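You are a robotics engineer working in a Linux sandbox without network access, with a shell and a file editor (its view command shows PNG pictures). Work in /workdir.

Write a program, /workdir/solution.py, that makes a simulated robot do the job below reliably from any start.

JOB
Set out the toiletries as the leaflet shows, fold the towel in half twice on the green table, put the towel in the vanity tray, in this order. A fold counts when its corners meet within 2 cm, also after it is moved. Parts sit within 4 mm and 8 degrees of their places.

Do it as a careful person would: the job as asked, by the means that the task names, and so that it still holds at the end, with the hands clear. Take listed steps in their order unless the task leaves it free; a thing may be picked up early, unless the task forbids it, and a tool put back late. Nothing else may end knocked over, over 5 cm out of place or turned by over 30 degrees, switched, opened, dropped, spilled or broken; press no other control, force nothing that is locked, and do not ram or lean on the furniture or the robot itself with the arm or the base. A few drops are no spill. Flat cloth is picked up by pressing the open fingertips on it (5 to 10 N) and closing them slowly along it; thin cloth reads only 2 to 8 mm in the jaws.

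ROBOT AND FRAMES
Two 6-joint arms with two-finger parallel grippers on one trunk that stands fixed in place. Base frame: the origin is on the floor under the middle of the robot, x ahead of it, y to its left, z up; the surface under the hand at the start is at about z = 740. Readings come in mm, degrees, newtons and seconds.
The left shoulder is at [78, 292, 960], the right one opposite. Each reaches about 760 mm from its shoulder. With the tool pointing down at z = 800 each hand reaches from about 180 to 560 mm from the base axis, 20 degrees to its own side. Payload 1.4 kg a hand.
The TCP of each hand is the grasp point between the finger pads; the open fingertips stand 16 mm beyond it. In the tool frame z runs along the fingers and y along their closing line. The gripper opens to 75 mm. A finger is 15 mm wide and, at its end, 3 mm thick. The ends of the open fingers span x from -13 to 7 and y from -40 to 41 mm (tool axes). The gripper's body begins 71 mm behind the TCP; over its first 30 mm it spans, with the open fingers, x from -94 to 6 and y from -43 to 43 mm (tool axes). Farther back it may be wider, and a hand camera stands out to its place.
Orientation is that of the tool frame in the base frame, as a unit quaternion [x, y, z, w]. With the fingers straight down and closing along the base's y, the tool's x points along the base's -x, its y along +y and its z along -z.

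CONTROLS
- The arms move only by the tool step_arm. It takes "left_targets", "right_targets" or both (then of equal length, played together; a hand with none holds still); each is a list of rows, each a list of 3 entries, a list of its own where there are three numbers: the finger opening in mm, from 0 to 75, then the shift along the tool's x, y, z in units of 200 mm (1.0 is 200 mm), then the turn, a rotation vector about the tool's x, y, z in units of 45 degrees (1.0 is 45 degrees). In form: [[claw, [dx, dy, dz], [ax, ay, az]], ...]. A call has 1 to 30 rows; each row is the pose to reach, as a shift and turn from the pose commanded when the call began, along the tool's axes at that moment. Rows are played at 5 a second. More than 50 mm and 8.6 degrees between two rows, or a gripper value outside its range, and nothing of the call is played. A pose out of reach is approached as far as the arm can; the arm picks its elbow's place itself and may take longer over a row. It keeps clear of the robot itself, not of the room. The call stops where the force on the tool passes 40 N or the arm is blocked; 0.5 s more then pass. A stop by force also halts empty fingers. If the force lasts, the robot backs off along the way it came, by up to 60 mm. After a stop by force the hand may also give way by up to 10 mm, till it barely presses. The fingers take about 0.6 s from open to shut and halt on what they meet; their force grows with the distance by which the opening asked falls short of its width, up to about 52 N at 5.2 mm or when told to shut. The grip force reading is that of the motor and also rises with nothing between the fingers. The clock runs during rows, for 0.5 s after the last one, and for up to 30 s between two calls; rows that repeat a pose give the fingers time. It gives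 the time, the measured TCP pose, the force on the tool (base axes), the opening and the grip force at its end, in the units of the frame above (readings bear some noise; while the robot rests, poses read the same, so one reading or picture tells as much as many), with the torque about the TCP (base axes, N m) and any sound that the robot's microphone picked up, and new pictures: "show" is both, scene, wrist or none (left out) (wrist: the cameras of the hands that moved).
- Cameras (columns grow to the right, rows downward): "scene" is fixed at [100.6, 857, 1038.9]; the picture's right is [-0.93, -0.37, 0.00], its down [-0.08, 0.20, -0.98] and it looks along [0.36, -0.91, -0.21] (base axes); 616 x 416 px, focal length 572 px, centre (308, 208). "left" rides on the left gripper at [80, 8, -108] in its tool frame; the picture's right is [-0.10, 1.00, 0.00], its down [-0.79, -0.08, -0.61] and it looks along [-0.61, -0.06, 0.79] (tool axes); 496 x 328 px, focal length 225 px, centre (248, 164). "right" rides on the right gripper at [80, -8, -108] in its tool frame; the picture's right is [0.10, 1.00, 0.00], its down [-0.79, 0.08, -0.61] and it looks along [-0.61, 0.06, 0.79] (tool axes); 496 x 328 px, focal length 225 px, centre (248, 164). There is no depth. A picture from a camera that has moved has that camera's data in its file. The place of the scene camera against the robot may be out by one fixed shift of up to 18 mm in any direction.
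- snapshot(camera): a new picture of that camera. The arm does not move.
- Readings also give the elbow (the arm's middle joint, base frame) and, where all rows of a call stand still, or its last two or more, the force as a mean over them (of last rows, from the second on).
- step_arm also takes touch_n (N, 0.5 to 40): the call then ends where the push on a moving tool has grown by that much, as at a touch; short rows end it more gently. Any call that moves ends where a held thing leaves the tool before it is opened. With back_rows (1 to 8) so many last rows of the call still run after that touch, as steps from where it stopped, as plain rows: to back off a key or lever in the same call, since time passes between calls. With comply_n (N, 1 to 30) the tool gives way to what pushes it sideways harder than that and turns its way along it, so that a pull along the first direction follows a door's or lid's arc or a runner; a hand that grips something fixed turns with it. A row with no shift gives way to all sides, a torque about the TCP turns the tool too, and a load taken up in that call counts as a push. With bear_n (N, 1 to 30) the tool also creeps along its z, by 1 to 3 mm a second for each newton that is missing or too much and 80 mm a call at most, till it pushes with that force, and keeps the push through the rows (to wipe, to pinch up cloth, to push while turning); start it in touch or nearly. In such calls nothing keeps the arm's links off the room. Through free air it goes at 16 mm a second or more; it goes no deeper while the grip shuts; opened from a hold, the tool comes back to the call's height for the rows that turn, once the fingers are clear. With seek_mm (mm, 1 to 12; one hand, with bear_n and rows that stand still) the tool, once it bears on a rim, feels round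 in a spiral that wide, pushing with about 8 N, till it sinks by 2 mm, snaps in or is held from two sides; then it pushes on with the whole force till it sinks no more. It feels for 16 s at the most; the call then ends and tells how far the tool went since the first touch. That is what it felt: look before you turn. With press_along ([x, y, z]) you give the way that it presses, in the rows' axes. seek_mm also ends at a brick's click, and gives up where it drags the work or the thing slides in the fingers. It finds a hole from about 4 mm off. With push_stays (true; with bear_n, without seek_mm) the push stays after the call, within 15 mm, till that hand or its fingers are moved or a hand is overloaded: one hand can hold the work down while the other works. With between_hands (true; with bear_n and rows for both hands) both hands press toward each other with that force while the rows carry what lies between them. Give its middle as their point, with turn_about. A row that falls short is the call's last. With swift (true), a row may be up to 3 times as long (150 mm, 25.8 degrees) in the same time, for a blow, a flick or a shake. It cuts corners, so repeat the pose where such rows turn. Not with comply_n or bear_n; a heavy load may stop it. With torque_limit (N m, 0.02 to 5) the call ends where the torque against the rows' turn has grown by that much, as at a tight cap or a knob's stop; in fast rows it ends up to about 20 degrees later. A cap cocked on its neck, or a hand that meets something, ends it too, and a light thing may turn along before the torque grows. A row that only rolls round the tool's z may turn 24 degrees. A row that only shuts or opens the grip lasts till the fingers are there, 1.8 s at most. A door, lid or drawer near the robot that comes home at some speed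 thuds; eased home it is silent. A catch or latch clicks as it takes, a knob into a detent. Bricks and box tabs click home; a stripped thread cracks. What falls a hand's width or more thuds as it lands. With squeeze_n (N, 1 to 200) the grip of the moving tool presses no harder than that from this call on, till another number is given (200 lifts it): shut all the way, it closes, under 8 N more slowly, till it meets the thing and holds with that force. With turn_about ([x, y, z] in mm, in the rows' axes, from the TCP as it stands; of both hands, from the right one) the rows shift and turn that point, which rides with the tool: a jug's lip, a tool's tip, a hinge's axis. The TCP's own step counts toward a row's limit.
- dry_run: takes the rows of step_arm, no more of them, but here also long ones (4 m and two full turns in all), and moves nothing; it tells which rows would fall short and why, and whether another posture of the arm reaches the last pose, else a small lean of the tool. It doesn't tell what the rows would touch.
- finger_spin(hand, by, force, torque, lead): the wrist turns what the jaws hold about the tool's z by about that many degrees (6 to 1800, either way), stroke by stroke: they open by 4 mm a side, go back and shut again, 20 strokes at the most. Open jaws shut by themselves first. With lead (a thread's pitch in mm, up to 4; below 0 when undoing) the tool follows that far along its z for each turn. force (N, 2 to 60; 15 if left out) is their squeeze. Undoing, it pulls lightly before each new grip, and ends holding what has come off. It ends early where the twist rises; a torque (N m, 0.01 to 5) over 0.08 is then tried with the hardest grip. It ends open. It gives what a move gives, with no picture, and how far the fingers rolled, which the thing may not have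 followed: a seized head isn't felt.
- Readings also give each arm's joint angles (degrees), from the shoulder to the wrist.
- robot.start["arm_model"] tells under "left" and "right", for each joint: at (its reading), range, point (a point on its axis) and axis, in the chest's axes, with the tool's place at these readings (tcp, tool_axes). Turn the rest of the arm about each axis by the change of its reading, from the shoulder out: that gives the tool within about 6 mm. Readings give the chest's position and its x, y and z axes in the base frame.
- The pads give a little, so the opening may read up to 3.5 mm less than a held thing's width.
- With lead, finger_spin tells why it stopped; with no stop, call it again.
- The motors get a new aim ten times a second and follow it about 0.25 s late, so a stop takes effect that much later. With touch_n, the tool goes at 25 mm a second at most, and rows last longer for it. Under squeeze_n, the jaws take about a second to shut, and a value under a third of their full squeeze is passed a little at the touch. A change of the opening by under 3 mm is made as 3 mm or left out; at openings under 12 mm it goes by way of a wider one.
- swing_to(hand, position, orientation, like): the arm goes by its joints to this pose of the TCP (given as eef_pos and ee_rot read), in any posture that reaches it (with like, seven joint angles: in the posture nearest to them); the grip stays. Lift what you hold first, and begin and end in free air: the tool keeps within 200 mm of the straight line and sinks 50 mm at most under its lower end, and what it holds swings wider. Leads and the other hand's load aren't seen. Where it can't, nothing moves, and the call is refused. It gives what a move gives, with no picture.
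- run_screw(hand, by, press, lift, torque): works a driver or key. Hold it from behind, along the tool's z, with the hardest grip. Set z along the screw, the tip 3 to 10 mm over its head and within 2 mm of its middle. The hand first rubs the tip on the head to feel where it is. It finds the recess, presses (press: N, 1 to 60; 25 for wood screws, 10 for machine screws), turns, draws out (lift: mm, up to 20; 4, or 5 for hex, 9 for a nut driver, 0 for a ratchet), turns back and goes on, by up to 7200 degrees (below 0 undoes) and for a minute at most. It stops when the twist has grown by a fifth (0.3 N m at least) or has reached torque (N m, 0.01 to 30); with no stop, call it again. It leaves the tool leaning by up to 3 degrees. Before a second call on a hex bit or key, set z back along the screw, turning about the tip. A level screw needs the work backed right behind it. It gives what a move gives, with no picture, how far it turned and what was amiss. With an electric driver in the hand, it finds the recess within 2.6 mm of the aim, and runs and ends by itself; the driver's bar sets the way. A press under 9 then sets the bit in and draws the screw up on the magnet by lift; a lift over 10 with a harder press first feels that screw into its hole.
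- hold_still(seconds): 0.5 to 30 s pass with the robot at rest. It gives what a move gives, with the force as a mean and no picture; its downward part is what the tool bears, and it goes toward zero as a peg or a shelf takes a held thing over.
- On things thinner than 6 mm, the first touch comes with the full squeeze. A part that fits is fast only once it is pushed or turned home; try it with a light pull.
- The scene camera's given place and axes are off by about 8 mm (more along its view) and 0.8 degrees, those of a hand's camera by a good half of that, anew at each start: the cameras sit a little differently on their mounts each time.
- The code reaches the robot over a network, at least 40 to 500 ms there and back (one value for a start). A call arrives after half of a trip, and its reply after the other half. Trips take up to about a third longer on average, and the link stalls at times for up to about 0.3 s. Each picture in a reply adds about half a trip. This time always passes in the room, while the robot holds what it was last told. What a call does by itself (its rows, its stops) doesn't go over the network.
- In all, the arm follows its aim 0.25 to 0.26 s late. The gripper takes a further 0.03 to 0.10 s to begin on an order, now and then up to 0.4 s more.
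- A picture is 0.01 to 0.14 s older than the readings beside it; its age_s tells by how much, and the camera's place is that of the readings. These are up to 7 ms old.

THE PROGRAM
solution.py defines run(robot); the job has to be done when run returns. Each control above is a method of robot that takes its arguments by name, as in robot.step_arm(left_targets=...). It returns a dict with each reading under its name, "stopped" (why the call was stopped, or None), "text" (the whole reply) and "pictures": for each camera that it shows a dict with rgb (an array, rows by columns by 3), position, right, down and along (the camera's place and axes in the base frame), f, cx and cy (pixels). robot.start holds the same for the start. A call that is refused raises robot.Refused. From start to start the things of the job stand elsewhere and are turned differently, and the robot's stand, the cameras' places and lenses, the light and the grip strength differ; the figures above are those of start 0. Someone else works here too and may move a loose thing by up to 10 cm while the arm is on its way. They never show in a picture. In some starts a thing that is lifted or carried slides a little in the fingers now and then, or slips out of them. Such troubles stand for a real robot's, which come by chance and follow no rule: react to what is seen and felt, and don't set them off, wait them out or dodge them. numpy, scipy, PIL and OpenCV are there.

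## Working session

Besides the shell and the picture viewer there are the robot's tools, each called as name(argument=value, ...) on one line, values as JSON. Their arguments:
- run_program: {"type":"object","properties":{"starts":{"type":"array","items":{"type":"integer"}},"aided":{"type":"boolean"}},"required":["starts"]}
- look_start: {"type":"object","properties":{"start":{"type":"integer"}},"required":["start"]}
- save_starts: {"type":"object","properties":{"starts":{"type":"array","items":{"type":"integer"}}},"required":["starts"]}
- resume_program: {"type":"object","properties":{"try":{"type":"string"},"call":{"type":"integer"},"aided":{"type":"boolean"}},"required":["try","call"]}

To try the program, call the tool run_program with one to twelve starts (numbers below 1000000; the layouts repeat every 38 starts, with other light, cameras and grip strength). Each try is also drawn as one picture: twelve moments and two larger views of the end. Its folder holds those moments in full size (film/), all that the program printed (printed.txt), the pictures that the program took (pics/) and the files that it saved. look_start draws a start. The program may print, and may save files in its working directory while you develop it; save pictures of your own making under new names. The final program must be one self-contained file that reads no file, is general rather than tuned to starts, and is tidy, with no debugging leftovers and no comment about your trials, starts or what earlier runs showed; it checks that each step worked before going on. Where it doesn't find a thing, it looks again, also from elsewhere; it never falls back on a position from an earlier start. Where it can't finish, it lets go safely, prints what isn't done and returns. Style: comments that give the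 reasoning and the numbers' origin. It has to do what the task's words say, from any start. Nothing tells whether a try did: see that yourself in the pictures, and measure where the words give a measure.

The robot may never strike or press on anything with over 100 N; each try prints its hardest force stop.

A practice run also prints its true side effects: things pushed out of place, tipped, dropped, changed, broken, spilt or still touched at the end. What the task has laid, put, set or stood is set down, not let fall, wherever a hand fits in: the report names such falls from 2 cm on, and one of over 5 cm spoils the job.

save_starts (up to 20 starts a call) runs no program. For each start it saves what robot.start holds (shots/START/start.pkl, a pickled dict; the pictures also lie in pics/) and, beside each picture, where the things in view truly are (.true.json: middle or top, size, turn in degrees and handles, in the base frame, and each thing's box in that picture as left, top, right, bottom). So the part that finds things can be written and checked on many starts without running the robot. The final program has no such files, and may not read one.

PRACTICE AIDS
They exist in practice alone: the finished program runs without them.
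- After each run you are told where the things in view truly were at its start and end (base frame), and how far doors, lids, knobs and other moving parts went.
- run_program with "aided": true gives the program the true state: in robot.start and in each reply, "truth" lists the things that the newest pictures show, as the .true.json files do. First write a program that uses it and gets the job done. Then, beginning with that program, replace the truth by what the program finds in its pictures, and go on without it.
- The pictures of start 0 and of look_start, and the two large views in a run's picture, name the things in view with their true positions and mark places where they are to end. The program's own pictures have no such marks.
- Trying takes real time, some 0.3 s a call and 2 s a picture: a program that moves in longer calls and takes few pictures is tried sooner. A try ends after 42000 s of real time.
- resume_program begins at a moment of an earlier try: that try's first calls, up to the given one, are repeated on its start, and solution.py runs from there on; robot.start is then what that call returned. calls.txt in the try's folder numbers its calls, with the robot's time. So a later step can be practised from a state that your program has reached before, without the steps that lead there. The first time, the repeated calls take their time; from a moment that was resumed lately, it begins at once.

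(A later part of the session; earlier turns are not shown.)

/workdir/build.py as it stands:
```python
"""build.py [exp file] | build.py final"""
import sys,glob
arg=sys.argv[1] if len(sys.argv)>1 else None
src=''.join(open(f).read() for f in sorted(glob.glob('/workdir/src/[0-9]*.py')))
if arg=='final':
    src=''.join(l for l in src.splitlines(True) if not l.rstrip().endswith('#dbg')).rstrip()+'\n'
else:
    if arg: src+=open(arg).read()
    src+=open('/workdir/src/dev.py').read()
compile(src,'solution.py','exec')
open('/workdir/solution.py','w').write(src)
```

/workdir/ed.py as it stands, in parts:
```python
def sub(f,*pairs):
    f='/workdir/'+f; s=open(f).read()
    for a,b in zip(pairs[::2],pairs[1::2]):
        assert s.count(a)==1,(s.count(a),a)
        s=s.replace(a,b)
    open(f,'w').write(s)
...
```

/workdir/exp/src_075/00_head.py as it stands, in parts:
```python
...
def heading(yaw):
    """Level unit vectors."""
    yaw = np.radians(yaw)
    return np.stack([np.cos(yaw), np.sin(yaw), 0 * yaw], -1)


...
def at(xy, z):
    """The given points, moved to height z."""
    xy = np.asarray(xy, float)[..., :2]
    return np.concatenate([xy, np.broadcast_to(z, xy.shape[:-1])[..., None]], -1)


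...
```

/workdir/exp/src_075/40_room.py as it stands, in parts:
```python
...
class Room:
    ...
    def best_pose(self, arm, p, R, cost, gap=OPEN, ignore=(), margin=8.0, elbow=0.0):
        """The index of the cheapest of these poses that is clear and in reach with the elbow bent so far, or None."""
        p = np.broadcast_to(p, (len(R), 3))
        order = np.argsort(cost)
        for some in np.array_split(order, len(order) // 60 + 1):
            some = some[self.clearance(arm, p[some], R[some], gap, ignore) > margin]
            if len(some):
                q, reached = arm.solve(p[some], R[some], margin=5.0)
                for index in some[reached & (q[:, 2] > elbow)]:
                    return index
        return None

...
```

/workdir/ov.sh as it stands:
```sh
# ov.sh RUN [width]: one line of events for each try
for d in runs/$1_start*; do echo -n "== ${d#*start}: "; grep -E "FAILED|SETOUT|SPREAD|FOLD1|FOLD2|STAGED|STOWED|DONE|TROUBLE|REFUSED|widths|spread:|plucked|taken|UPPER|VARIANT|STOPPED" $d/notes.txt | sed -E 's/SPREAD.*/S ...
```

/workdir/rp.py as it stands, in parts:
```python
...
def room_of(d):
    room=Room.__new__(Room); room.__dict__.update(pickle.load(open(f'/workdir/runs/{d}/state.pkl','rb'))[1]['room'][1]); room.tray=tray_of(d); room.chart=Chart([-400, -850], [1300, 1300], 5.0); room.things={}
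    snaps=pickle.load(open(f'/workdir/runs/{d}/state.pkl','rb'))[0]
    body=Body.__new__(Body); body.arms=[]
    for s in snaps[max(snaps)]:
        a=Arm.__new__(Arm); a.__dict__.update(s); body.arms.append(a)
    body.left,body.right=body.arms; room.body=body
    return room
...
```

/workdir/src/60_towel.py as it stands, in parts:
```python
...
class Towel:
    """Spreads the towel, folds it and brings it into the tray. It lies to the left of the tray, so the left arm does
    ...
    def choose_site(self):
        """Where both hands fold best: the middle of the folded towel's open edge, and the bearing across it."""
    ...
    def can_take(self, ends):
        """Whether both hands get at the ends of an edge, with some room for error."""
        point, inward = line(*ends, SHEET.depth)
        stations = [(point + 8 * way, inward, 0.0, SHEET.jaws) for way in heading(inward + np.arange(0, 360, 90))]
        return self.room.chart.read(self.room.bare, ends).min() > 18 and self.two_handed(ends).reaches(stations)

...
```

```bash
cd /workdir && python3 - <<'E'
from ed import *
sub('src/40_room.py','''        order = np.argsort(cost)
        for some in np.array_split(order, len(order) // 60 + 1):
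''','''        order = np.argsort(cost)[:np.isfinite(cost).sum()]
        for some in (order[i:i + 60] for i in range(0, len(order), 60)):
''')
E
grep -n "best_pose(" src/[0-9]*.py | cut -c1-190; python3 - <<'E'
from rp import *
for d in ('076_start1083','076_start1060'):
    room=room_of(d); T=Towel(room); T.site=T.choose_site(); print(T.site)
    import re
    for l in open(f'runs/{d}/notes.txt'):
        if 'SPREAD' in l:
            e=np.array(re.findall(r'-?\d+\.\d*',l),float).reshape(2,3); print(e.tolist(),T.can_take(e))
    for e in ([[ 93.,600.3,745.5],[244.2,235.4,745.5]],[[123.5,646.6,745.5],[245.5,270.9,745.5]],[[ 86.2,556.4,745.5],[283.7,214.3,745.5]]): print(T.can_take(np.array(e)))
    # map of where the right corner may be
    for yaw in (15,25,35):
      print('yaw',yaw)
      for y in range(300,140,-20):
        print(y,''.join('#' if T.can_take(np.array([at([x,y],745.)+395*heading(yaw+90),at([x,y],745.)])) else '.' for x in range(220,400,10)))
E
```

```text
src/40_room.py:120:    def best_pose(self, arm, p, R, cost, gap=OPEN, ignore=(), margin=8.0, elbow=0.0):
src/40_room.py:154:        best = self.best_pose(arm, p, R, cost + 1e3 * (p[:, 2] < TABLE_Z + 60), arm.gap, margin=15.0)
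src/40_room.py:171:        best = self.best_pose(arm, p, R, -worth, arm.gap, margin=15.0)
src/55_setout.py:179:        best = self.room.best_pose(arm, p, R, back + 4 * tilt + 500 * cut_off, item.width(grasp) + 18, margin=4.0) or 0
src/60_towel.py:184:            best = self.room.best_pose(arm, p, R, cost, gap, ["arms"], 5.0, elbow)
src/60_towel.py:448:                best = self.room.best_pose(arm, point - R @ PINCH, R, pitch, gap, margin=6.0, elbow=36)
src/60_towel.py:642:        best = self.room.best_pose(self.arm, p, R, 0.5 * np.abs(off) + np.abs(pitch - 25) + 1e3 * hidden, 0.0)
(array([235.64, 416.4 , 740.  ]), np.int64(15))
[[68.6, 590.1, 745.5], [248.0, 238.1, 745.5]] True
False
False
True
yaw 15
300 ....######........
280 ...###########....
260 ...##############.
240 ...###############
220 ...##############.
200 ....#############.
180 ......############
160 ........##########
yaw 25
300 ....####..........
280 ....#######.......
260 ...############...
240 ...##############.
220 ...##############.
200 ....#############.
180 ......############
160 ........##########
yaw 35
300 ..................
280 ....#####.........
260 ....########......
240 ....###########...
220 ...##############.
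200 ....#############.
180 ......############
160 ..................
(array([199.92, 468.07, 740.  ]), np.int64(20))
[[22.4, 541.3, 745.5], [294.3, 254.7, 745.5]] True
False
False
True
yaw 15
300 ....######........
280 ...###########....
260 ...##########.....
240 ...##########.....
220 ....##########....
200 ......##########..
180 ........##########
160 ..........########
yaw 25
300 ....####..........
280 ....#######.......
260 ...##########.....
240 ...##########.....
220 ....##########....
200 ......##########..
180 ........##########
160 ..........########
yaw 35
300 ....#.............
280 ....#####.........
260 ....########......
240 ....#########.....
220 ....##########....
200 ......##########..
180 ........##########
160 ..........########
```

```bash
cd /workdir && python3 build.py && rm -rf exp/src_077 && cp -r src exp/src_077
```

```text
(no output)
```

run_program(starts=[1121,1136,1100,1101,1102,1103,1104,1105,1106,1107,1108,1109], aided=true)

```text
start 1121: the program ran to its end; ended at 1297 s after 804 calls; force stops 0; side effects: none; picture: runs/077_start1121/film.png
truly, at the start (base frame, mm): lotion bottle middle [235.0, 246.0, 779.0], turned -159.0 degrees; mouthwash bottle middle [397.0, 119.0, 779.0], turned -100.0 degrees; bath gel bottle middle [389.0, 295.0, 779.0], turned -135.0 degrees; dental kit middle [433.0, 67.0, 785.0], turned -46.0 degrees; wrapped soap middle [536.0, -25.0, 750.0], turned -45.0 degrees; towel middle [313.0, 524.0, 761.0], its own corners [[291.0, 548.0, 743.0], [411.0, 520.0, 744.0], [382.0, 442.0, 765.0], [192.0, 518.0, 743.0]], 29% lying open; vanity tray top [573.0, 233.0, 746.0], turned -45.0 degrees; leaflet middle [669.0, 507.0, 873.0], turned -48.0 degrees; vanity tray middle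 [598.0, 209.0, 752.0], turned -45.0 degrees
truly, at the end (base frame, mm): lotion bottle middle [749.0, 213.0, 787.0], turned -82.0 degrees; mouthwash bottle middle [713.0, 178.0, 787.0], turned -74.0 degrees; bath gel bottle middle [678.0, 142.0, 787.0], turned -140.0 degrees; dental kit middle [642.0, 107.0, 793.0], turned -44.0 degrees; wrapped soap middle [600.0, 65.0, 768.0], turned -45.0 degrees; towel middle [558.0, 197.0, 760.0], its own corners [[447.0, 209.0, 750.0], [449.0, 211.0, 775.0], [441.0, 219.0, 760.0], [447.0, 213.0, 755.0]], 25% lying open; green table top [467.0, 495.0, 740.0], turned -45.0 degrees; vanity tray top [573.0, 233.0, 746.0], turned -45.0 degrees; leaflet middle [669.0, 507.0, 873.0], turned -48.0 degrees

start 1136: the program ran to its end; ended at 299 s after 155 calls; force stops 0; side effects: van lotion on the floor; picture: runs/077_start1136/film.png
truly, at the start (base frame, mm): lotion bottle middle [498.0, 31.0, 779.0], turned -170.0 degrees; mouthwash bottle middle [346.0, 171.0, 779.0], turned -61.0 degrees; bath gel bottle middle [416.0, 131.0, 779.0], turned 146.0 degrees; dental kit middle [448.0, 84.0, 785.0], turned 20.0 degrees; wrapped soap middle [630.0, -22.0, 750.0], turned -7.0 degrees; towel middle [227.0, 544.0, 760.0], its own corners [[207.0, 569.0, 743.0], [317.0, 527.0, 743.0], [287.0, 434.0, 745.0], [108.0, 564.0, 743.0]], 31% lying open; green table top [431.0, 530.0, 740.0], turned -45.0 degrees; leaflet middle [693.0, 540.0, 873.0], turned -50.0 degrees; vanity tray middle [562.0, 244.0, 752.0], turned -45.0 degrees
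truly, at the end (base frame, mm): lotion bottle middle [267.0, -82.0, 15.0], turned -77.0 degrees; mouthwash bottle middle [346.0, 171.0, 779.0], turned -61.0 degrees; bath gel bottle middle [416.0, 131.0, 779.0], turned 146.0 degrees; dental kit middle [489.0, 53.0, 757.0], turned -154.0 degrees; wrapped soap middle [630.0, -22.0, 750.0], turned -7.0 degrees; towel middle [227.0, 544.0, 760.0], its own corners [[207.0, 569.0, 743.0], [317.0, 527.0, 743.0], [287.0, 434.0, 745.0], [108.0, 564.0, 743.0]], 31% lying open; green table top [431.0, 530.0, 740.0], turned -45.0 degrees; vanity tray top [538.0, 268.0, 746.0], turned -45.0 degrees
Stopped, since the lotion was not found. Not done: set out the toiletries; fold the towel twice and put it in the tray.

start 1100: the program ran to its end; ended at 1112 s after 699 calls; force stops 0; side effects: none; picture: runs/077_start1100/film.png
truly, at the start (base frame, mm): lotion bottle middle [565.0, 117.0, 779.0], turned -154.0 degrees; mouthwash bottle middle [439.0, 0.0, 779.0], turned -74.0 degrees; bath gel bottle middle [440.0, 117.0, 779.0], turned -169.0 degrees; dental kit middle [474.0, -355.0, 785.0], turned -162.0 degrees; wrapped soap middle [431.0, -202.0, 750.0], turned 60.0 degrees; towel middle [560.0, 332.0, 761.0], its own corners [[561.0, 367.0, 743.0], [618.0, 254.0, 744.0], [551.0, 223.0, 774.0], [471.0, 428.0, 743.0]], 28% lying open; green table top [730.0, 170.0, 740.0], turned -90.0 degrees; vanity tray top [620.0, -91.0, 746.0], turned -90.0 degrees
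truly, at the end (base frame, mm): lotion bottle middle [730.0, -229.0, 787.0], turned -176.0 degrees; mouthwash bottle middle [681.0, -229.0, 787.0], turned -116.0 degrees; bath gel bottle middle [630.0, -229.0, 787.0], turned 142.0 degrees; dental kit middle [579.0, -229.0, 793.0], turned -90.0 degrees; wrapped soap middle [520.0, -230.0, 768.0], turned 44.0 degrees; towel middle [580.0, -97.0, 759.0], its own corners [[517.0, 0.0, 749.0], [511.0, -16.0, 771.0], [513.0, 4.0, 760.0], [514.0, 1.0, 755.0]], 26% lying open; green table top [730.0, 170.0, 740.0], turned -90.0 degrees; vanity tray top [620.0, -91.0, 746.0], turned -90.0 degrees

start 1101: the program ran to its end; ended at 949 s after 583 calls; force stops 0; side effects: none; picture: runs/077_start1101/film.png
truly, at the start (base frame, mm): lotion bottle middle [378.0, 153.0, 779.0], turned 120.0 degrees; mouthwash bottle middle [480.0, 79.0, 779.0], turned -18.0 degrees; bath gel bottle middle [318.0, -22.0, 779.0], turned 179.0 degrees; dental kit middle [314.0, -119.0, 785.0], turned -113.0 degrees; wrapped soap middle [319.0, -251.0, 750.0], turned -123.0 degrees; towel middle [481.0, 334.0, 761.0], its own corners [[477.0, 370.0, 743.0], [559.0, 271.0, 743.0], [507.0, 224.0, 750.0], [376.0, 407.0, 743.0]], 28% lying open; green table top [630.0, 170.0, 740.0], turned -90.0 degrees; vanity tray top [520.0, -91.0, 746.0], turned -90.0 degrees; vanity tray middle [520.0, -125.0, 752.0], turned -90.0 degrees
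truly, at the end (base frame, mm): lotion bottle middle [630.0, -227.0, 787.0], turned 72.0 degrees; mouthwash bottle middle [581.0, -228.0, 787.0], turned -47.0 degrees; bath gel bottle middle [531.0, -228.0, 787.0], turned 131.0 degrees; dental kit middle [479.0, -229.0, 793.0], turned -89.0 degrees; wrapped soap middle [421.0, -229.0, 768.0], turned -159.0 degrees; towel middle [477.0, -98.0, 759.0], its own corners [[409.0, -8.0, 749.0], [410.0, -11.0, 768.0], [409.0, -4.0, 761.0], [411.0, -6.0, 755.0]], 25% lying open; green table top [630.0, 170.0, 740.0], turned -90.0 degrees; vanity tray top [520.0, -91.0, 746.0], turned -90.0 degrees; vanity tray middle [520.0, -125.0, 752.0], turned -90.0 degrees

start 1102: the program ran to its end; ended at 820 s after 458 calls; force stops 0; side effects: none; picture: runs/077_start1102/film.png
truly, at the start (base frame, mm): lotion bottle middle [371.0, 185.0, 779.0], turned 177.0 degrees; mouthwash bottle middle [467.0, 154.0, 779.0], turned 16.0 degrees; bath gel bottle middle [321.0, -171.0, 779.0], turned -171.0 degrees; dental kit middle [473.0, -358.0, 785.0], turned 52.0 degrees; wrapped soap middle [318.0, 3.0, 750.0], turned -2.0 degrees; towel middle [483.0, 265.0, 760.0], its own corners [[502.0, 305.0, 743.0], [526.0, 184.0, 744.0], [438.0, 149.0, 744.0], [431.0, 386.0, 743.0]], 31% lying open; green table top [630.0, 170.0, 740.0], turned -90.0 degrees; vanity tray top [520.0, -91.0, 746.0], turned -90.0 degrees; vanity tray middle [520.0, -125.0, 752.0], turned -90.0 degrees
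truly, at the end (base frame, mm): lotion bottle middle [630.0, -229.0, 787.0], turned 113.0 degrees; mouthwash bottle middle [581.0, -228.0, 787.0], turned -21.0 degrees; bath gel bottle middle [531.0, -229.0, 787.0], turned 157.0 degrees; dental kit middle [480.0, -228.0, 793.0], turned 90.0 degrees; wrapped soap middle [420.0, -230.0, 768.0], turned -63.0 degrees; towel middle [477.0, -95.0, 759.0], its own corners [[405.0, -9.0, 749.0], [403.0, -13.0, 770.0], [406.0, 0.0, 760.0], [406.0, -6.0, 754.0]], 26% lying open; green table top [630.0, 170.0, 740.0], turned -90.0 degrees; vanity tray top [520.0, -91.0, 746.0], turned -90.0 degrees; vanity tray middle [520.0, -125.0, 752.0], turned -90.0 degrees

start 1103: the program ran to its end; ended at 1224 s after 608 calls; force stops 0; side effects: none; picture: runs/077_start1103/film.png
truly, at the start (base frame, mm): lotion bottle middle [430.0, 69.0, 779.0], turned 90.0 degrees; mouthwash bottle middle [443.0, -75.0, 779.0], turned 164.0 degrees; bath gel bottle middle [449.0, -278.0, 779.0], turned 85.0 degrees; dental kit middle [400.0, -147.0, 785.0], turned -89.0 degrees; wrapped soap middle [543.0, -404.0, 750.0], turned -158.0 degrees; towel middle [536.0, 372.0, 762.0], its own corners [[544.0, 408.0, 743.0], [600.0, 292.0, 743.0], [539.0, 264.0, 770.0], [454.0, 470.0, 743.0]], 30% lying open; green table top [730.0, 170.0, 740.0], turned -90.0 degrees; vanity tray top [620.0, -91.0, 746.0], turned -90.0 degrees; vanity tray middle [620.0, -125.0, 752.0], turned -90.0 degrees
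truly, at the end (base frame, mm): lotion bottle middle [729.0, -228.0, 787.0], turned 44.0 degrees; mouthwash bottle middle [680.0, -228.0, 787.0], turned -179.0 degrees; bath gel bottle middle [631.0, -228.0, 787.0], turned 84.0 degrees; dental kit middle [579.0, -229.0, 793.0], turned -89.0 degrees; wrapped soap middle [521.0, -229.0, 768.0], turned -156.0 degrees; towel middle [580.0, -96.0, 759.0], its own corners [[515.0, 0.0, 749.0], [517.0, -11.0, 769.0], [517.0, 4.0, 760.0], [514.0, 2.0, 755.0]], 25% lying open; green table top [730.0, 170.0, 740.0], turned -90.0 degrees; vanity tray top [620.0, -91.0, 746.0], turned -90.0 degrees

start 1104: the program ran to its end; ended at 1255 s after 752 calls; force stops 0; side effects: none; picture: runs/077_start1104/film.png
truly, at the start (base frame, mm): lotion bottle middle [329.0, -387.0, 779.0], turned 47.0 degrees; mouthwash bottle middle [305.0, 117.0, 779.0], turned 123.0 degrees; bath gel bottle middle [391.0, 57.0, 779.0], turned -28.0 degrees; dental kit middle [236.0, -207.0, 785.0], turned 74.0 degrees; wrapped soap middle [214.0, -274.0, 750.0], turned -172.0 degrees; towel middle [309.0, 242.0, 759.0], its own corners [[315.0, 272.0, 743.0], [362.0, 170.0, 744.0], [271.0, 117.0, 743.0], [235.0, 356.0, 743.0]], 32% lying open; green table top [530.0, 120.0, 740.0], turned -90.0 degrees; vanity tray top [420.0, -141.0, 746.0], turned -90.0 degrees; vanity tray middle [420.0, -175.0, 752.0], turned -90.0 degrees; leaflet middle [695.0, -27.0, 873.0], turned -86.0 degrees
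truly, at the end (base frame, mm): lotion bottle middle [529.0, -278.0, 787.0], turned 68.0 degrees; mouthwash bottle middle [479.0, -279.0, 787.0], turned 63.0 degrees; bath gel bottle middle [429.0, -279.0, 787.0], turned -73.0 degrees; dental kit middle [379.0, -279.0, 793.0], turned 90.0 degrees; wrapped soap middle [319.0, -279.0, 768.0], turned 163.0 degrees; towel middle [388.0, -142.0, 759.0], its own corners [[328.0, -45.0, 756.0], [331.0, -49.0, 776.0], [333.0, -40.0, 774.0], [331.0, -42.0, 767.0]], 26% lying open; green table top [530.0, 120.0, 740.0], turned -90.0 degrees; vanity tray top [420.0, -141.0, 746.0], turned -90.0 degrees; vanity tray middle [420.0, -175.0, 752.0], turned -90.0 degrees

start 1105: the program ran to its end; ended at 923 s after 447 calls; force stops 0; side effects: none; picture: runs/077_start1105/film.png
truly, at the start (base frame, mm): lotion bottle middle [403.0, 119.0, 779.0], turned -58.0 degrees; mouthwash bottle middle [442.0, -349.0, 779.0], turned -98.0 degrees; bath gel bottle middle [524.0, 89.0, 779.0], turned -15.0 degrees; dental kit middle [383.0, -205.0, 785.0], turned 98.0 degrees; wrapped soap middle [372.0, -386.0, 750.0], turned 74.0 degrees; towel middle [537.0, 314.0, 761.0], its own corners [[525.0, 342.0, 743.0], [629.0, 270.0, 743.0], [586.0, 215.0, 754.0], [420.0, 358.0, 743.0]], 29% lying open; green table top [680.0, 120.0, 740.0], turned -90.0 degrees; vanity tray top [570.0, -141.0, 746.0], turned -90.0 degrees; vanity tray middle [570.0, -175.0, 752.0], turned -90.0 degrees
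truly, at the end (base frame, mm): lotion bottle middle [679.0, -278.0, 787.0], turned -104.0 degrees; mouthwash bottle middle [629.0, -277.0, 787.0], turned -90.0 degrees; bath gel bottle middle [581.0, -278.0, 787.0], turned -52.0 degrees; dental kit middle [529.0, -279.0, 793.0], turned 90.0 degrees; wrapped soap middle [471.0, -278.0, 768.0], turned 91.0 degrees; towel middle [526.0, -142.0, 759.0], its own corners [[460.0, -49.0, 749.0], [462.0, -53.0, 771.0], [462.0, -43.0, 766.0], [463.0, -46.0, 759.0]], 26% lying open; green table top [680.0, 120.0, 740.0], turned -90.0 degrees; vanity tray top [570.0, -141.0, 746.0], turned -90.0 degrees; vanity tray middle [570.0, -175.0, 752.0], turned -90.0 degrees

start 1106: the program ran to its end; ended at 1167 s after 617 calls; force stops 0; side effects: none; picture: runs/077_start1106/film.png
truly, at the start (base frame, mm): lotion bottle middle [428.0, -17.0, 779.0], turned 111.0 degrees; mouthwash bottle middle [376.0, -220.0, 779.0], turned -85.0 degrees; bath gel bottle middle [363.0, -148.0, 779.0], turned -58.0 degrees; dental kit middle [375.0, 35.0, 785.0], turned 71.0 degrees; wrapped soap middle [450.0, -449.0, 750.0], turned -15.0 degrees; towel middle [557.0, 177.0, 761.0], its own corners [[560.0, 204.0, 742.0], [613.0, 96.0, 744.0], [534.0, 76.0, 773.0], [476.0, 278.0, 743.0]], 28% lying open; green table top [680.0, 70.0, 740.0], turned -90.0 degrees; vanity tray top [570.0, -191.0, 746.0], turned -90.0 degrees; vanity tray middle [570.0, -225.0, 752.0], turned -90.0 degrees
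truly, at the end (base frame, mm): lotion bottle middle [680.0, -329.0, 787.0], turned 32.0 degrees; mouthwash bottle middle [631.0, -328.0, 787.0], turned -103.0 degrees; bath gel bottle middle [581.0, -329.0, 787.0], turned -82.0 degrees; dental kit middle [531.0, -328.0, 793.0], turned 90.0 degrees; wrapped soap middle [470.0, -329.0, 768.0], turned 69.0 degrees; towel middle [530.0, -195.0, 759.0], its own corners [[460.0, -105.0, 749.0], [459.0, -109.0, 767.0], [465.0, -99.0, 761.0], [460.0, -103.0, 755.0]], 26% lying open; green table top [680.0, 70.0, 740.0], turned -90.0 degrees; vanity tray top [570.0, -191.0, 746.0], turned -90.0 degrees; vanity tray middle [570.0, -225.0, 752.0], turned -90.0 degrees

start 1107: the program ran to its end; ended at 979 s after 484 calls; force stops 0; side effects: none; picture: runs/077_start1107/film.png
truly, at the start (base frame, mm): lotion bottle middle [373.0, -16.0, 779.0], turned 157.0 degrees; mouthwash bottle middle [424.0, 128.0, 779.0], turned 86.0 degrees; bath gel bottle middle [393.0, -82.0, 779.0], turned 153.0 degrees; dental kit middle [385.0, -136.0, 785.0], turned -83.0 degrees; wrapped soap middle [479.0, -381.0, 750.0], turned -97.0 degrees; towel middle [518.0, 202.0, 762.0], its own corners [[519.0, 236.0, 743.0], [584.0, 131.0, 744.0], [510.0, 98.0, 772.0], [426.0, 290.0, 743.0]], 28% lying open; green table top [680.0, 120.0, 740.0], turned -90.0 degrees; vanity tray top [570.0, -141.0, 746.0], turned -90.0 degrees; vanity tray middle [570.0, -175.0, 752.0], turned -90.0 degrees
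truly, at the end (base frame, mm): lotion bottle middle [680.0, -279.0, 787.0], turned 138.0 degrees; mouthwash bottle middle [629.0, -279.0, 787.0], turned 29.0 degrees; bath gel bottle middle [581.0, -279.0, 787.0], turned -140.0 degrees; dental kit middle [530.0, -279.0, 793.0], turned -89.0 degrees; wrapped soap middle [469.0, -279.0, 768.0], turned -80.0 degrees; towel middle [526.0, -150.0, 760.0], its own corners [[461.0, -57.0, 749.0], [461.0, -65.0, 773.0], [464.0, -50.0, 760.0], [462.0, -56.0, 754.0]], 25% lying open; green table top [680.0, 120.0, 740.0], turned -90.0 degrees; vanity tray top [570.0, -141.0, 746.0], turned -90.0 degrees; vanity tray middle [570.0, -175.0, 752.0], turned -90.0 degrees

start 1108: the program ran to its end; ended at 704 s after 468 calls; force stops 0; side effects: none; picture: runs/077_start1108/film.png
truly, at the start (base frame, mm): lotion bottle middle [419.0, 54.0, 779.0], turned 118.0 degrees; mouthwash bottle middle [395.0, -52.0, 779.0], turned 39.0 degrees; bath gel bottle middle [389.0, -157.0, 779.0], turned 139.0 degrees; dental kit middle [361.0, -311.0, 785.0], turned 155.0 degrees; wrapped soap middle [481.0, -402.0, 750.0], turned -109.0 degrees; towel middle [566.0, 309.0, 762.0], its own corners [[571.0, 336.0, 743.0], [628.0, 226.0, 743.0], [555.0, 202.0, 773.0], [486.0, 399.0, 743.0]], 28% lying open; green table top [680.0, 120.0, 740.0], turned -90.0 degrees; vanity tray top [570.0, -141.0, 746.0], turned -90.0 degrees; vanity tray middle [570.0, -175.0, 752.0], turned -90.0 degrees
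truly, at the end (base frame, mm): lotion bottle middle [679.0, -279.0, 787.0], turned 70.0 degrees; mouthwash bottle middle [629.0, -278.0, 787.0], turned -4.0 degrees; bath gel bottle middle [580.0, -279.0, 787.0], turned 109.0 degrees; dental kit middle [531.0, -279.0, 793.0], turned 90.0 degrees; wrapped soap middle [469.0, -279.0, 768.0], turned -95.0 degrees; towel middle [532.0, -148.0, 759.0], its own corners [[466.0, -55.0, 749.0], [463.0, -61.0, 770.0], [465.0, -50.0, 761.0], [467.0, -53.0, 755.0]], 26% lying open; green table top [680.0, 120.0, 740.0], turned -90.0 degrees; vanity tray top [570.0, -141.0, 746.0], turned -90.0 degrees; vanity tray middle [570.0, -175.0, 752.0], turned -90.0 degrees

start 1109: the program ran to its end; ended at 918 s after 498 calls; force stops 0; side effects: none; picture: runs/077_start1109/film.png
truly, at the start (base frame, mm): lotion bottle middle [452.0, 135.0, 779.0], turned -22.0 degrees; mouthwash bottle middle [364.0, -148.0, 779.0], turned 84.0 degrees; bath gel bottle middle [369.0, -233.0, 779.0], turned 98.0 degrees; dental kit middle [385.0, -371.0, 785.0], turned 83.0 degrees; wrapped soap middle [443.0, 44.0, 750.0], turned -172.0 degrees; towel middle [533.0, 317.0, 760.0], its own corners [[525.0, 355.0, 743.0], [621.0, 281.0, 744.0], [591.0, 218.0, 752.0], [421.0, 371.0, 743.0]], 32% lying open; green table top [680.0, 120.0, 740.0], turned -90.0 degrees; vanity tray top [570.0, -141.0, 746.0], turned -90.0 degrees; vanity tray middle [570.0, -175.0, 752.0], turned -90.0 degrees
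truly, at the end (base frame, mm): lotion bottle middle [680.0, -277.0, 787.0], turned -71.0 degrees; mouthwash bottle middle [629.0, -278.0, 787.0], turned 62.0 degrees; bath gel bottle middle [581.0, -279.0, 787.0], turned 84.0 degrees; dental kit middle [530.0, -277.0, 793.0], turned 90.0 degrees; wrapped soap middle [470.0, -279.0, 768.0], turned 149.0 degrees; towel middle [526.0, -149.0, 760.0], its own corners [[462.0, -55.0, 749.0], [457.0, -63.0, 770.0], [462.0, -50.0, 761.0], [461.0, -53.0, 755.0]], 25% lying open; green table top [680.0, 120.0, 740.0], turned -90.0 degrees; vanity tray top [570.0, -141.0, 746.0], turned -90.0 degrees; vanity tray middle [570.0, -175.0, 752.0], turned -90.0 degrees
```

```bash
cd /workdir; bash ov.sh 077 1100 | sed -E 's/widths \[[^]]*\] //g'; python3 an8.py 077; grep -H inside runs/077_*/notes.txt | sed 's/runs.077_start//; s/.notes.txt//' | tr '\n' ' '; echo; cut -c1-210 runs/077_start1136/notes.txt | head -70
```

```text
== 1100: [233] SETOUT [441] taken [463] SPREAD [491] FOLD1 [3, 13] [501] [507] FAILED 1 corners do not meet [514] UPPER [546] UPPER [581] FOLD1 [5, 11] [591] [615] FOLD2 [16] [662] STAGED 17 [692] STOWED 20 [699] DONE 
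== 1101: [230] SETOUT [411] taken [436] SPREAD [464] FOLD1 [4, 16] [477] [501] FOLD2 [5] [550] STAGED 5 [576] STOWED 7 [583] DONE 
== 1102: [223] SETOUT [313] SPREAD [342] FOLD1 [4, 12] [355] [379] FOLD2 [15] [424] STAGED 14 [451] STOWED 13 [458] DONE 
== 1103: [103] TROUBLE the lotion is not where it was put [252] SETOUT [357] SPREAD [386] FOLD1 [2, 17] [396] [396] FAILED 1 the first fold is askew [402] UPPER [432] FAILED 0 edge is not where it should be [450] UPPER [485] FOLD1 [5, 17] [495] [519] FOLD2 [13] [574] STAGED 13 [601] STOWED 15 [608] DONE 
== 1104: [203] TROUBLE the soap is not between the fingers [277] SETOUT [425] taken [427] STOPPED (right hand): the held thing left the tool [429] spread: (right hand): the held thing left the tool [605] SPREAD [633] FOLD1 [9, 14] [646] [670] FOLD2 [11] [718] STAGED 10 [745] STOWED 9 [752] DONE 
== 1105: [221] SETOUT [309] SPREAD [337] FOLD1 [4, 14] [347] [371] FOLD2 [9] [417] STAGED 8 [440] STOWED 10 [447] DONE 
== 1106: [196] TROUBLE the soap is not between the fingers [245] STOPPED (right hand): the held thing left the tool [249] TROUBLE (right hand): the held thing left the tool [299] SETOUT [466] SPREAD [494] FOLD1 [4, 13] [507] [531] FOLD2 [13] [585] STAGED 12 [610] STOWED 11 [617] DONE 
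== 1107: [220] SETOUT [339] SPREAD [367] FOLD1 [2, 12] [380] [404] FOLD2 [16] [451] STAGED 17 [477] STOWED 15 [484] DONE 
== 1108: [237] SETOUT [323] SPREAD [351] FOLD1 [5, 15] [364] [388] FOLD2 [13] [438] STAGED 13 [461] STOWED 11 [468] DONE 
== 1109: [239] SETOUT [344] SPREAD [372] FOLD1 [5, 22] [396] [420] FOLD2 [17] [464] STAGED 17 [491] STOWED 13 [498] DONE 
== 1121: [210] TROUBLE the soap is not between the fingers [274] SETOUT [553] SPREAD [582] FOLD1 [6, 11] [595] [595] FAILED 1 the first fold is askew [601] UPPER [631] FAILED 0 edge is not where it should be [652] UPPER [687] FOLD1 [7, 17] [700] [724] FOLD2 [14] [771] STAGED 13 [797] STOWED 11 [804] DONE 
== 1136: [81] STOPPED (left hand): the held thing left the tool [85] TROUBLE (left hand): the held thing left the tool 
077_start1100 [-3  4 -3 11] [-4  5 -6 11 -8 -5] 16 [ -3   1  -4   4  -6 -16] 20
077_start1101 [ 2  4 -4 15] [ 0  4 -2  5  1  1] 5 [ 2  2  0  4  1 -3] 7
077_start1102 [ 1  4  0 12] [ 0  5  0 15 -2  2] 15 [ 1  3  2  9 -2 -4] 13
077_start1103 [-1  5 -9 15] [-1  5 -2  7  0 -6] 13 [ -1   2   2   4   2 -11] 15
077_start1104 [ 0  9 -2 14] [-1  9 -2 11 -1  2] 11 [ 3  3  5  5  3 -4] 9
077_start1105 [ 1  4 -5 13] [ 1  5 -1  9  2  0] 9 [ 3  3  2  6  2 -4] 10
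077_start1106 [ 0  4  1 13] [-1  4  4 12 -2  1] 12 [ 0  2  5  6 -1 -4] 11
077_start1107 [ 1  2 -1 12] [ 1  3  2 12 -1 -4] 16 [ 1  1  3  7  0 -8] 15
077_start1108 [ 1  5 -1 15] [ 1  6 -2  7 -3 -6] 13 [ 1  2 -1  5 -3 -6] 11
077_start1109 [-1  5 -5 21] [-1  4 -1  7 -7 -9] 17 [-1  2  0  5 -5 -8] 13
077_start1121 [ 7  2 -2 16] [ 3  6  2 14  3  1] 14 [ 3  3  3 11  3  0] 11
[ 0.7  4.4 -2.8 14.3 -0.2  5.1 -0.7 10.  -1.6 -2.1 13.   0.8  2.2  1.5  6.  -0.5 -6.2 12.6]
[2.4 1.8 2.7 2.6 1.7 1.5 2.6 3.1 3.3 3.8 3.3 1.8 0.7 2.5 2.1 3.  4.2 3.4]
1100:[597]   inside -1.43 7.92 31.64 1101:[483]   inside 3.59 10.00 34.65 1102:[361]   inside 0.77 6.89 32.96 1103:[501]   inside -0.42 7.00 32.25 1104:[652]   inside 2.82 10.62 34.19 1105:[353]   inside 3.97 9.00 34.88 1106:[513]   inside -0.09 7.89 32.44 1107:[386]   inside 1.55 7.00 33.43 1108:[370]   inside 4.31 12.42 35.09 1109:[402]   inside 1.39 14.43 31.19 1121:[706]   inside -5.34 11.67 29.30 
[15] cal view left [ 31.   43.2  69.1  81.2 123.2 -81.7] 165 62 True
[18] cal view left [ -8.8   5.8 116.1  48.2  59.7 -81.6] 191 68 True
[21] cal view left [-17.6   0.7  45.   71.3  85.8 -81.5] 193 72 True
[25] cal view left [-10.8  43.8  72.5  82.5  61.7  55.8] 170 68 True
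[28] cal view left [ 14.7  12.5 105.9  60.4 119.4  63.9] 126 52 True
[31] cal view left [ 26.4  46.1  56.1  65.  112.5  81.9] 171 67 True
[34] cal view left [ 1.5 -3.1 62.4 65.8 62.7 83.6] 164 75 True
[37] cal view right [ 39.5   4.4  52.7  58.5  89.4 -77.6] 64 8 False
[40] cal view right [ 54.4  13.6  93.3  56.9 101.2 -76.2] 153 62 True
[43] cal view right [ 35.8  30.1  88.3  22.   57.2 -10.3] 170 71 True
[46] cal view right [39.5 54.  49.3 36.9 93.   4.9] 160 73 True
[49] cal view right [33.6 49.5 48.  78.2 67.8 68.7] 189 52 True
[52] cal view right [39.6 13.9 47.5 61.8 72.4 71.9] 154 76 True
[55] cal view right [ 22.4   9.1 123.6  32.5  55.9  81.6] 183 75 True
[67] find lotion 0.53 [0.54 0.96] [493.   32.2 741. ] [-0.  0.  1.] [0.54]
[67] rest lotion 0.53 [0.54 0.96] [493.3  32.8 740.3] off truth [-0.2 -0.9  0.3  0.   0. ]
[67] find mouthwash 0.56 [0.57 0.96] [339.  171.7 742.2] [ 0.01 -0.    1.  ] [0.56]
[67] rest mouthwash 0.54 [0.55 0.96] [339.4 171.8 741.1] off truth [-1.6 -1.4  1.1  0.   0. ]
[67] find bath gel 0.55 [0.57 0.96] [408.5 133.1 741.9] [ 0.02 -0.    1.  ] [0.55]
[67] rest bath gel 0.54 [0.55 0.96] [409.7 132.8 740.8] off truth [-1.5 -0.7  0.8  0.   0. ]
[67] find dental kit 0.54 [0.57 0.92] [444.8  86.9 736.8] [-0.  0.  1.] [0.54 0.54 0.46 0.33]
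[67] rest dental kit 0.53 [0.55 0.92] [444.1  86.  739.5] off truth [ 0.8 -0.6 -0.5  1.6  0. ]
[67] find soap 0.64 [0.66 0.96] [626.4 -19.6 738.3] [-0.02 -0.03  1.  ] [0.64]
[67] rest soap 0.63 [0.65 0.95] [624.8 -20.1 739.7] off truth [-1.  -1.4 -0.3  0.   0. ]
[67] plan lotion left pitch 45.00 yaws 42.66 -45.00 cost 75.55 direct 
[74] rest lotion 0.49 [0.52 0.89] [497.5  36.6 741.1] off truth [4.  2.8 1.1 0.  0. ]
[78]   near score 0.53
[80] gripped lotion 0.54 29.00 30.00 hand off [2.41 0.26 0.93] item [-2.92 -2.98  2.3 ]
[81]    >> step_arm stopped in row 5 (left hand): the held thing left the tool; the commanded pose is now the measured one
[81] STOPPED stopped in row 5 (left hand): the held thing left the tool; the commanded pose is now the measured one
[83]    >> step_arm heard: thud
[85] TROUBLE stopped in row 5 (left hand): the held thing left the tool; the commanded pose is now the measured one
[93] tray [np.int64(186), np.int64(182), np.int64(188), np.int64(186)] [1.98 2.85 2.22 3.71]
[93] at well lotion 0.08 [0.27 0.  ] [-4.6  -1.26 -0.08] truth [-445. -332. -772.   -0.  -90.]
[93]    leaning 0.12 [20.28 -1.72 -4.51] [-0.73  0.04  0.69]
[99] find lotion 0.17 [0.36 0.23] [974.  419.9 750.6] [-0.81  0.58  0.08] [0.16 0.16 0.16 0.15 0.15 0.14 0.14]
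[119] find lotion 0.11 [0.36 0.  ] [995.  462.5 764.1] [-0.98  0.05  0.17] [0.11 0.1  0.1  0.09 0.09 0.08]
[135] find lotion 0.08 [0.27 0.  ] [961.8 411.6 761.9] [-0.7   0.71  0.  ] [0.08 0.08 0.07]
[141] find lotion 0.08 [0.27 0.  ] [961.8 411.6 761.9] [-0.7   0.71  0.  ] [0.08 0.08 0.07]
[147] find lotion 0.08 [0.27 0.  ] [961.8 411.6 761.9] [-0.7   0.71  0.  ] [0.08 0.08 0.07]
[153] find lotion 0.08 [0.27 0.  ] [961.8 411.6 761.9] [-0.7   0.71  0.  ] [0.08 0.08 0.07]
[153] find lotion 0.08 [0.27 0.  ] [961.8 411.6 761.9] [-0.7   0.71  0.  ] [0.08 0.08 0.07]
[153] Traceback (most recent call last):
  File "solution.py", line 1545, in set_out
    if self.bring(*self.next_move(astray[0])):
       ~~~~~~~~~~^^^^^^^^^^^^^^^^^^^^^^^^^^^^
  File "solution.py", line 1515, in bring
    self.carry(arm, item, held, p, R)
    ~~~~~~~~~~^^^^^^^^^^^^^^^^^^^^^^^
  File "solution.py", line 1482, in carry
    self.room.travel(arm, p, R, heights, ignore=[item.name], load=item.balls(*held))
    ~~~~~~~~~~~~~~~~^^^^^^^^^^^^^^^^^^^^^^^^^^^^^^^^^^^^^^^^^^^^^^^^^^^^^^^^^^^^^^^^
  File "solution.py", line 941, in travel
    self.body.move(arm, arm.pose(ends[0]))
    ~~~~~~~~~~~~~~^^^^^^^^^^^^^^^^^^^^^^^^
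  File "solution.py", line 352, in move
    self.move_all({arm: path}, **options)
    ~~~~~~~~~~~~~^^^^^^^^^^^^^^^^^^^^^^^^
  File "solution.py", line 349, in move_all
    self.track(tracks, **options)
    ~~~~~~~~~~^^^^^^^^^^^^^^^^^^^
  File "solution.py", line 328, in track
    self.play(commands, **options)
    ~~~~~~~~~^^^^^^^^^^^^^^^^^^^^^
  File "solution.py", line 310, in play
    raise (Slipped if "left the tool" in reply["stopped"] else Failure)(reply["stopped"])
<run_path>.Slipped: stopped in row 5 (left hand): the held thing left the tool; the commanded pose is now the measured one

During handling of the above exception, another exception occurred:
```

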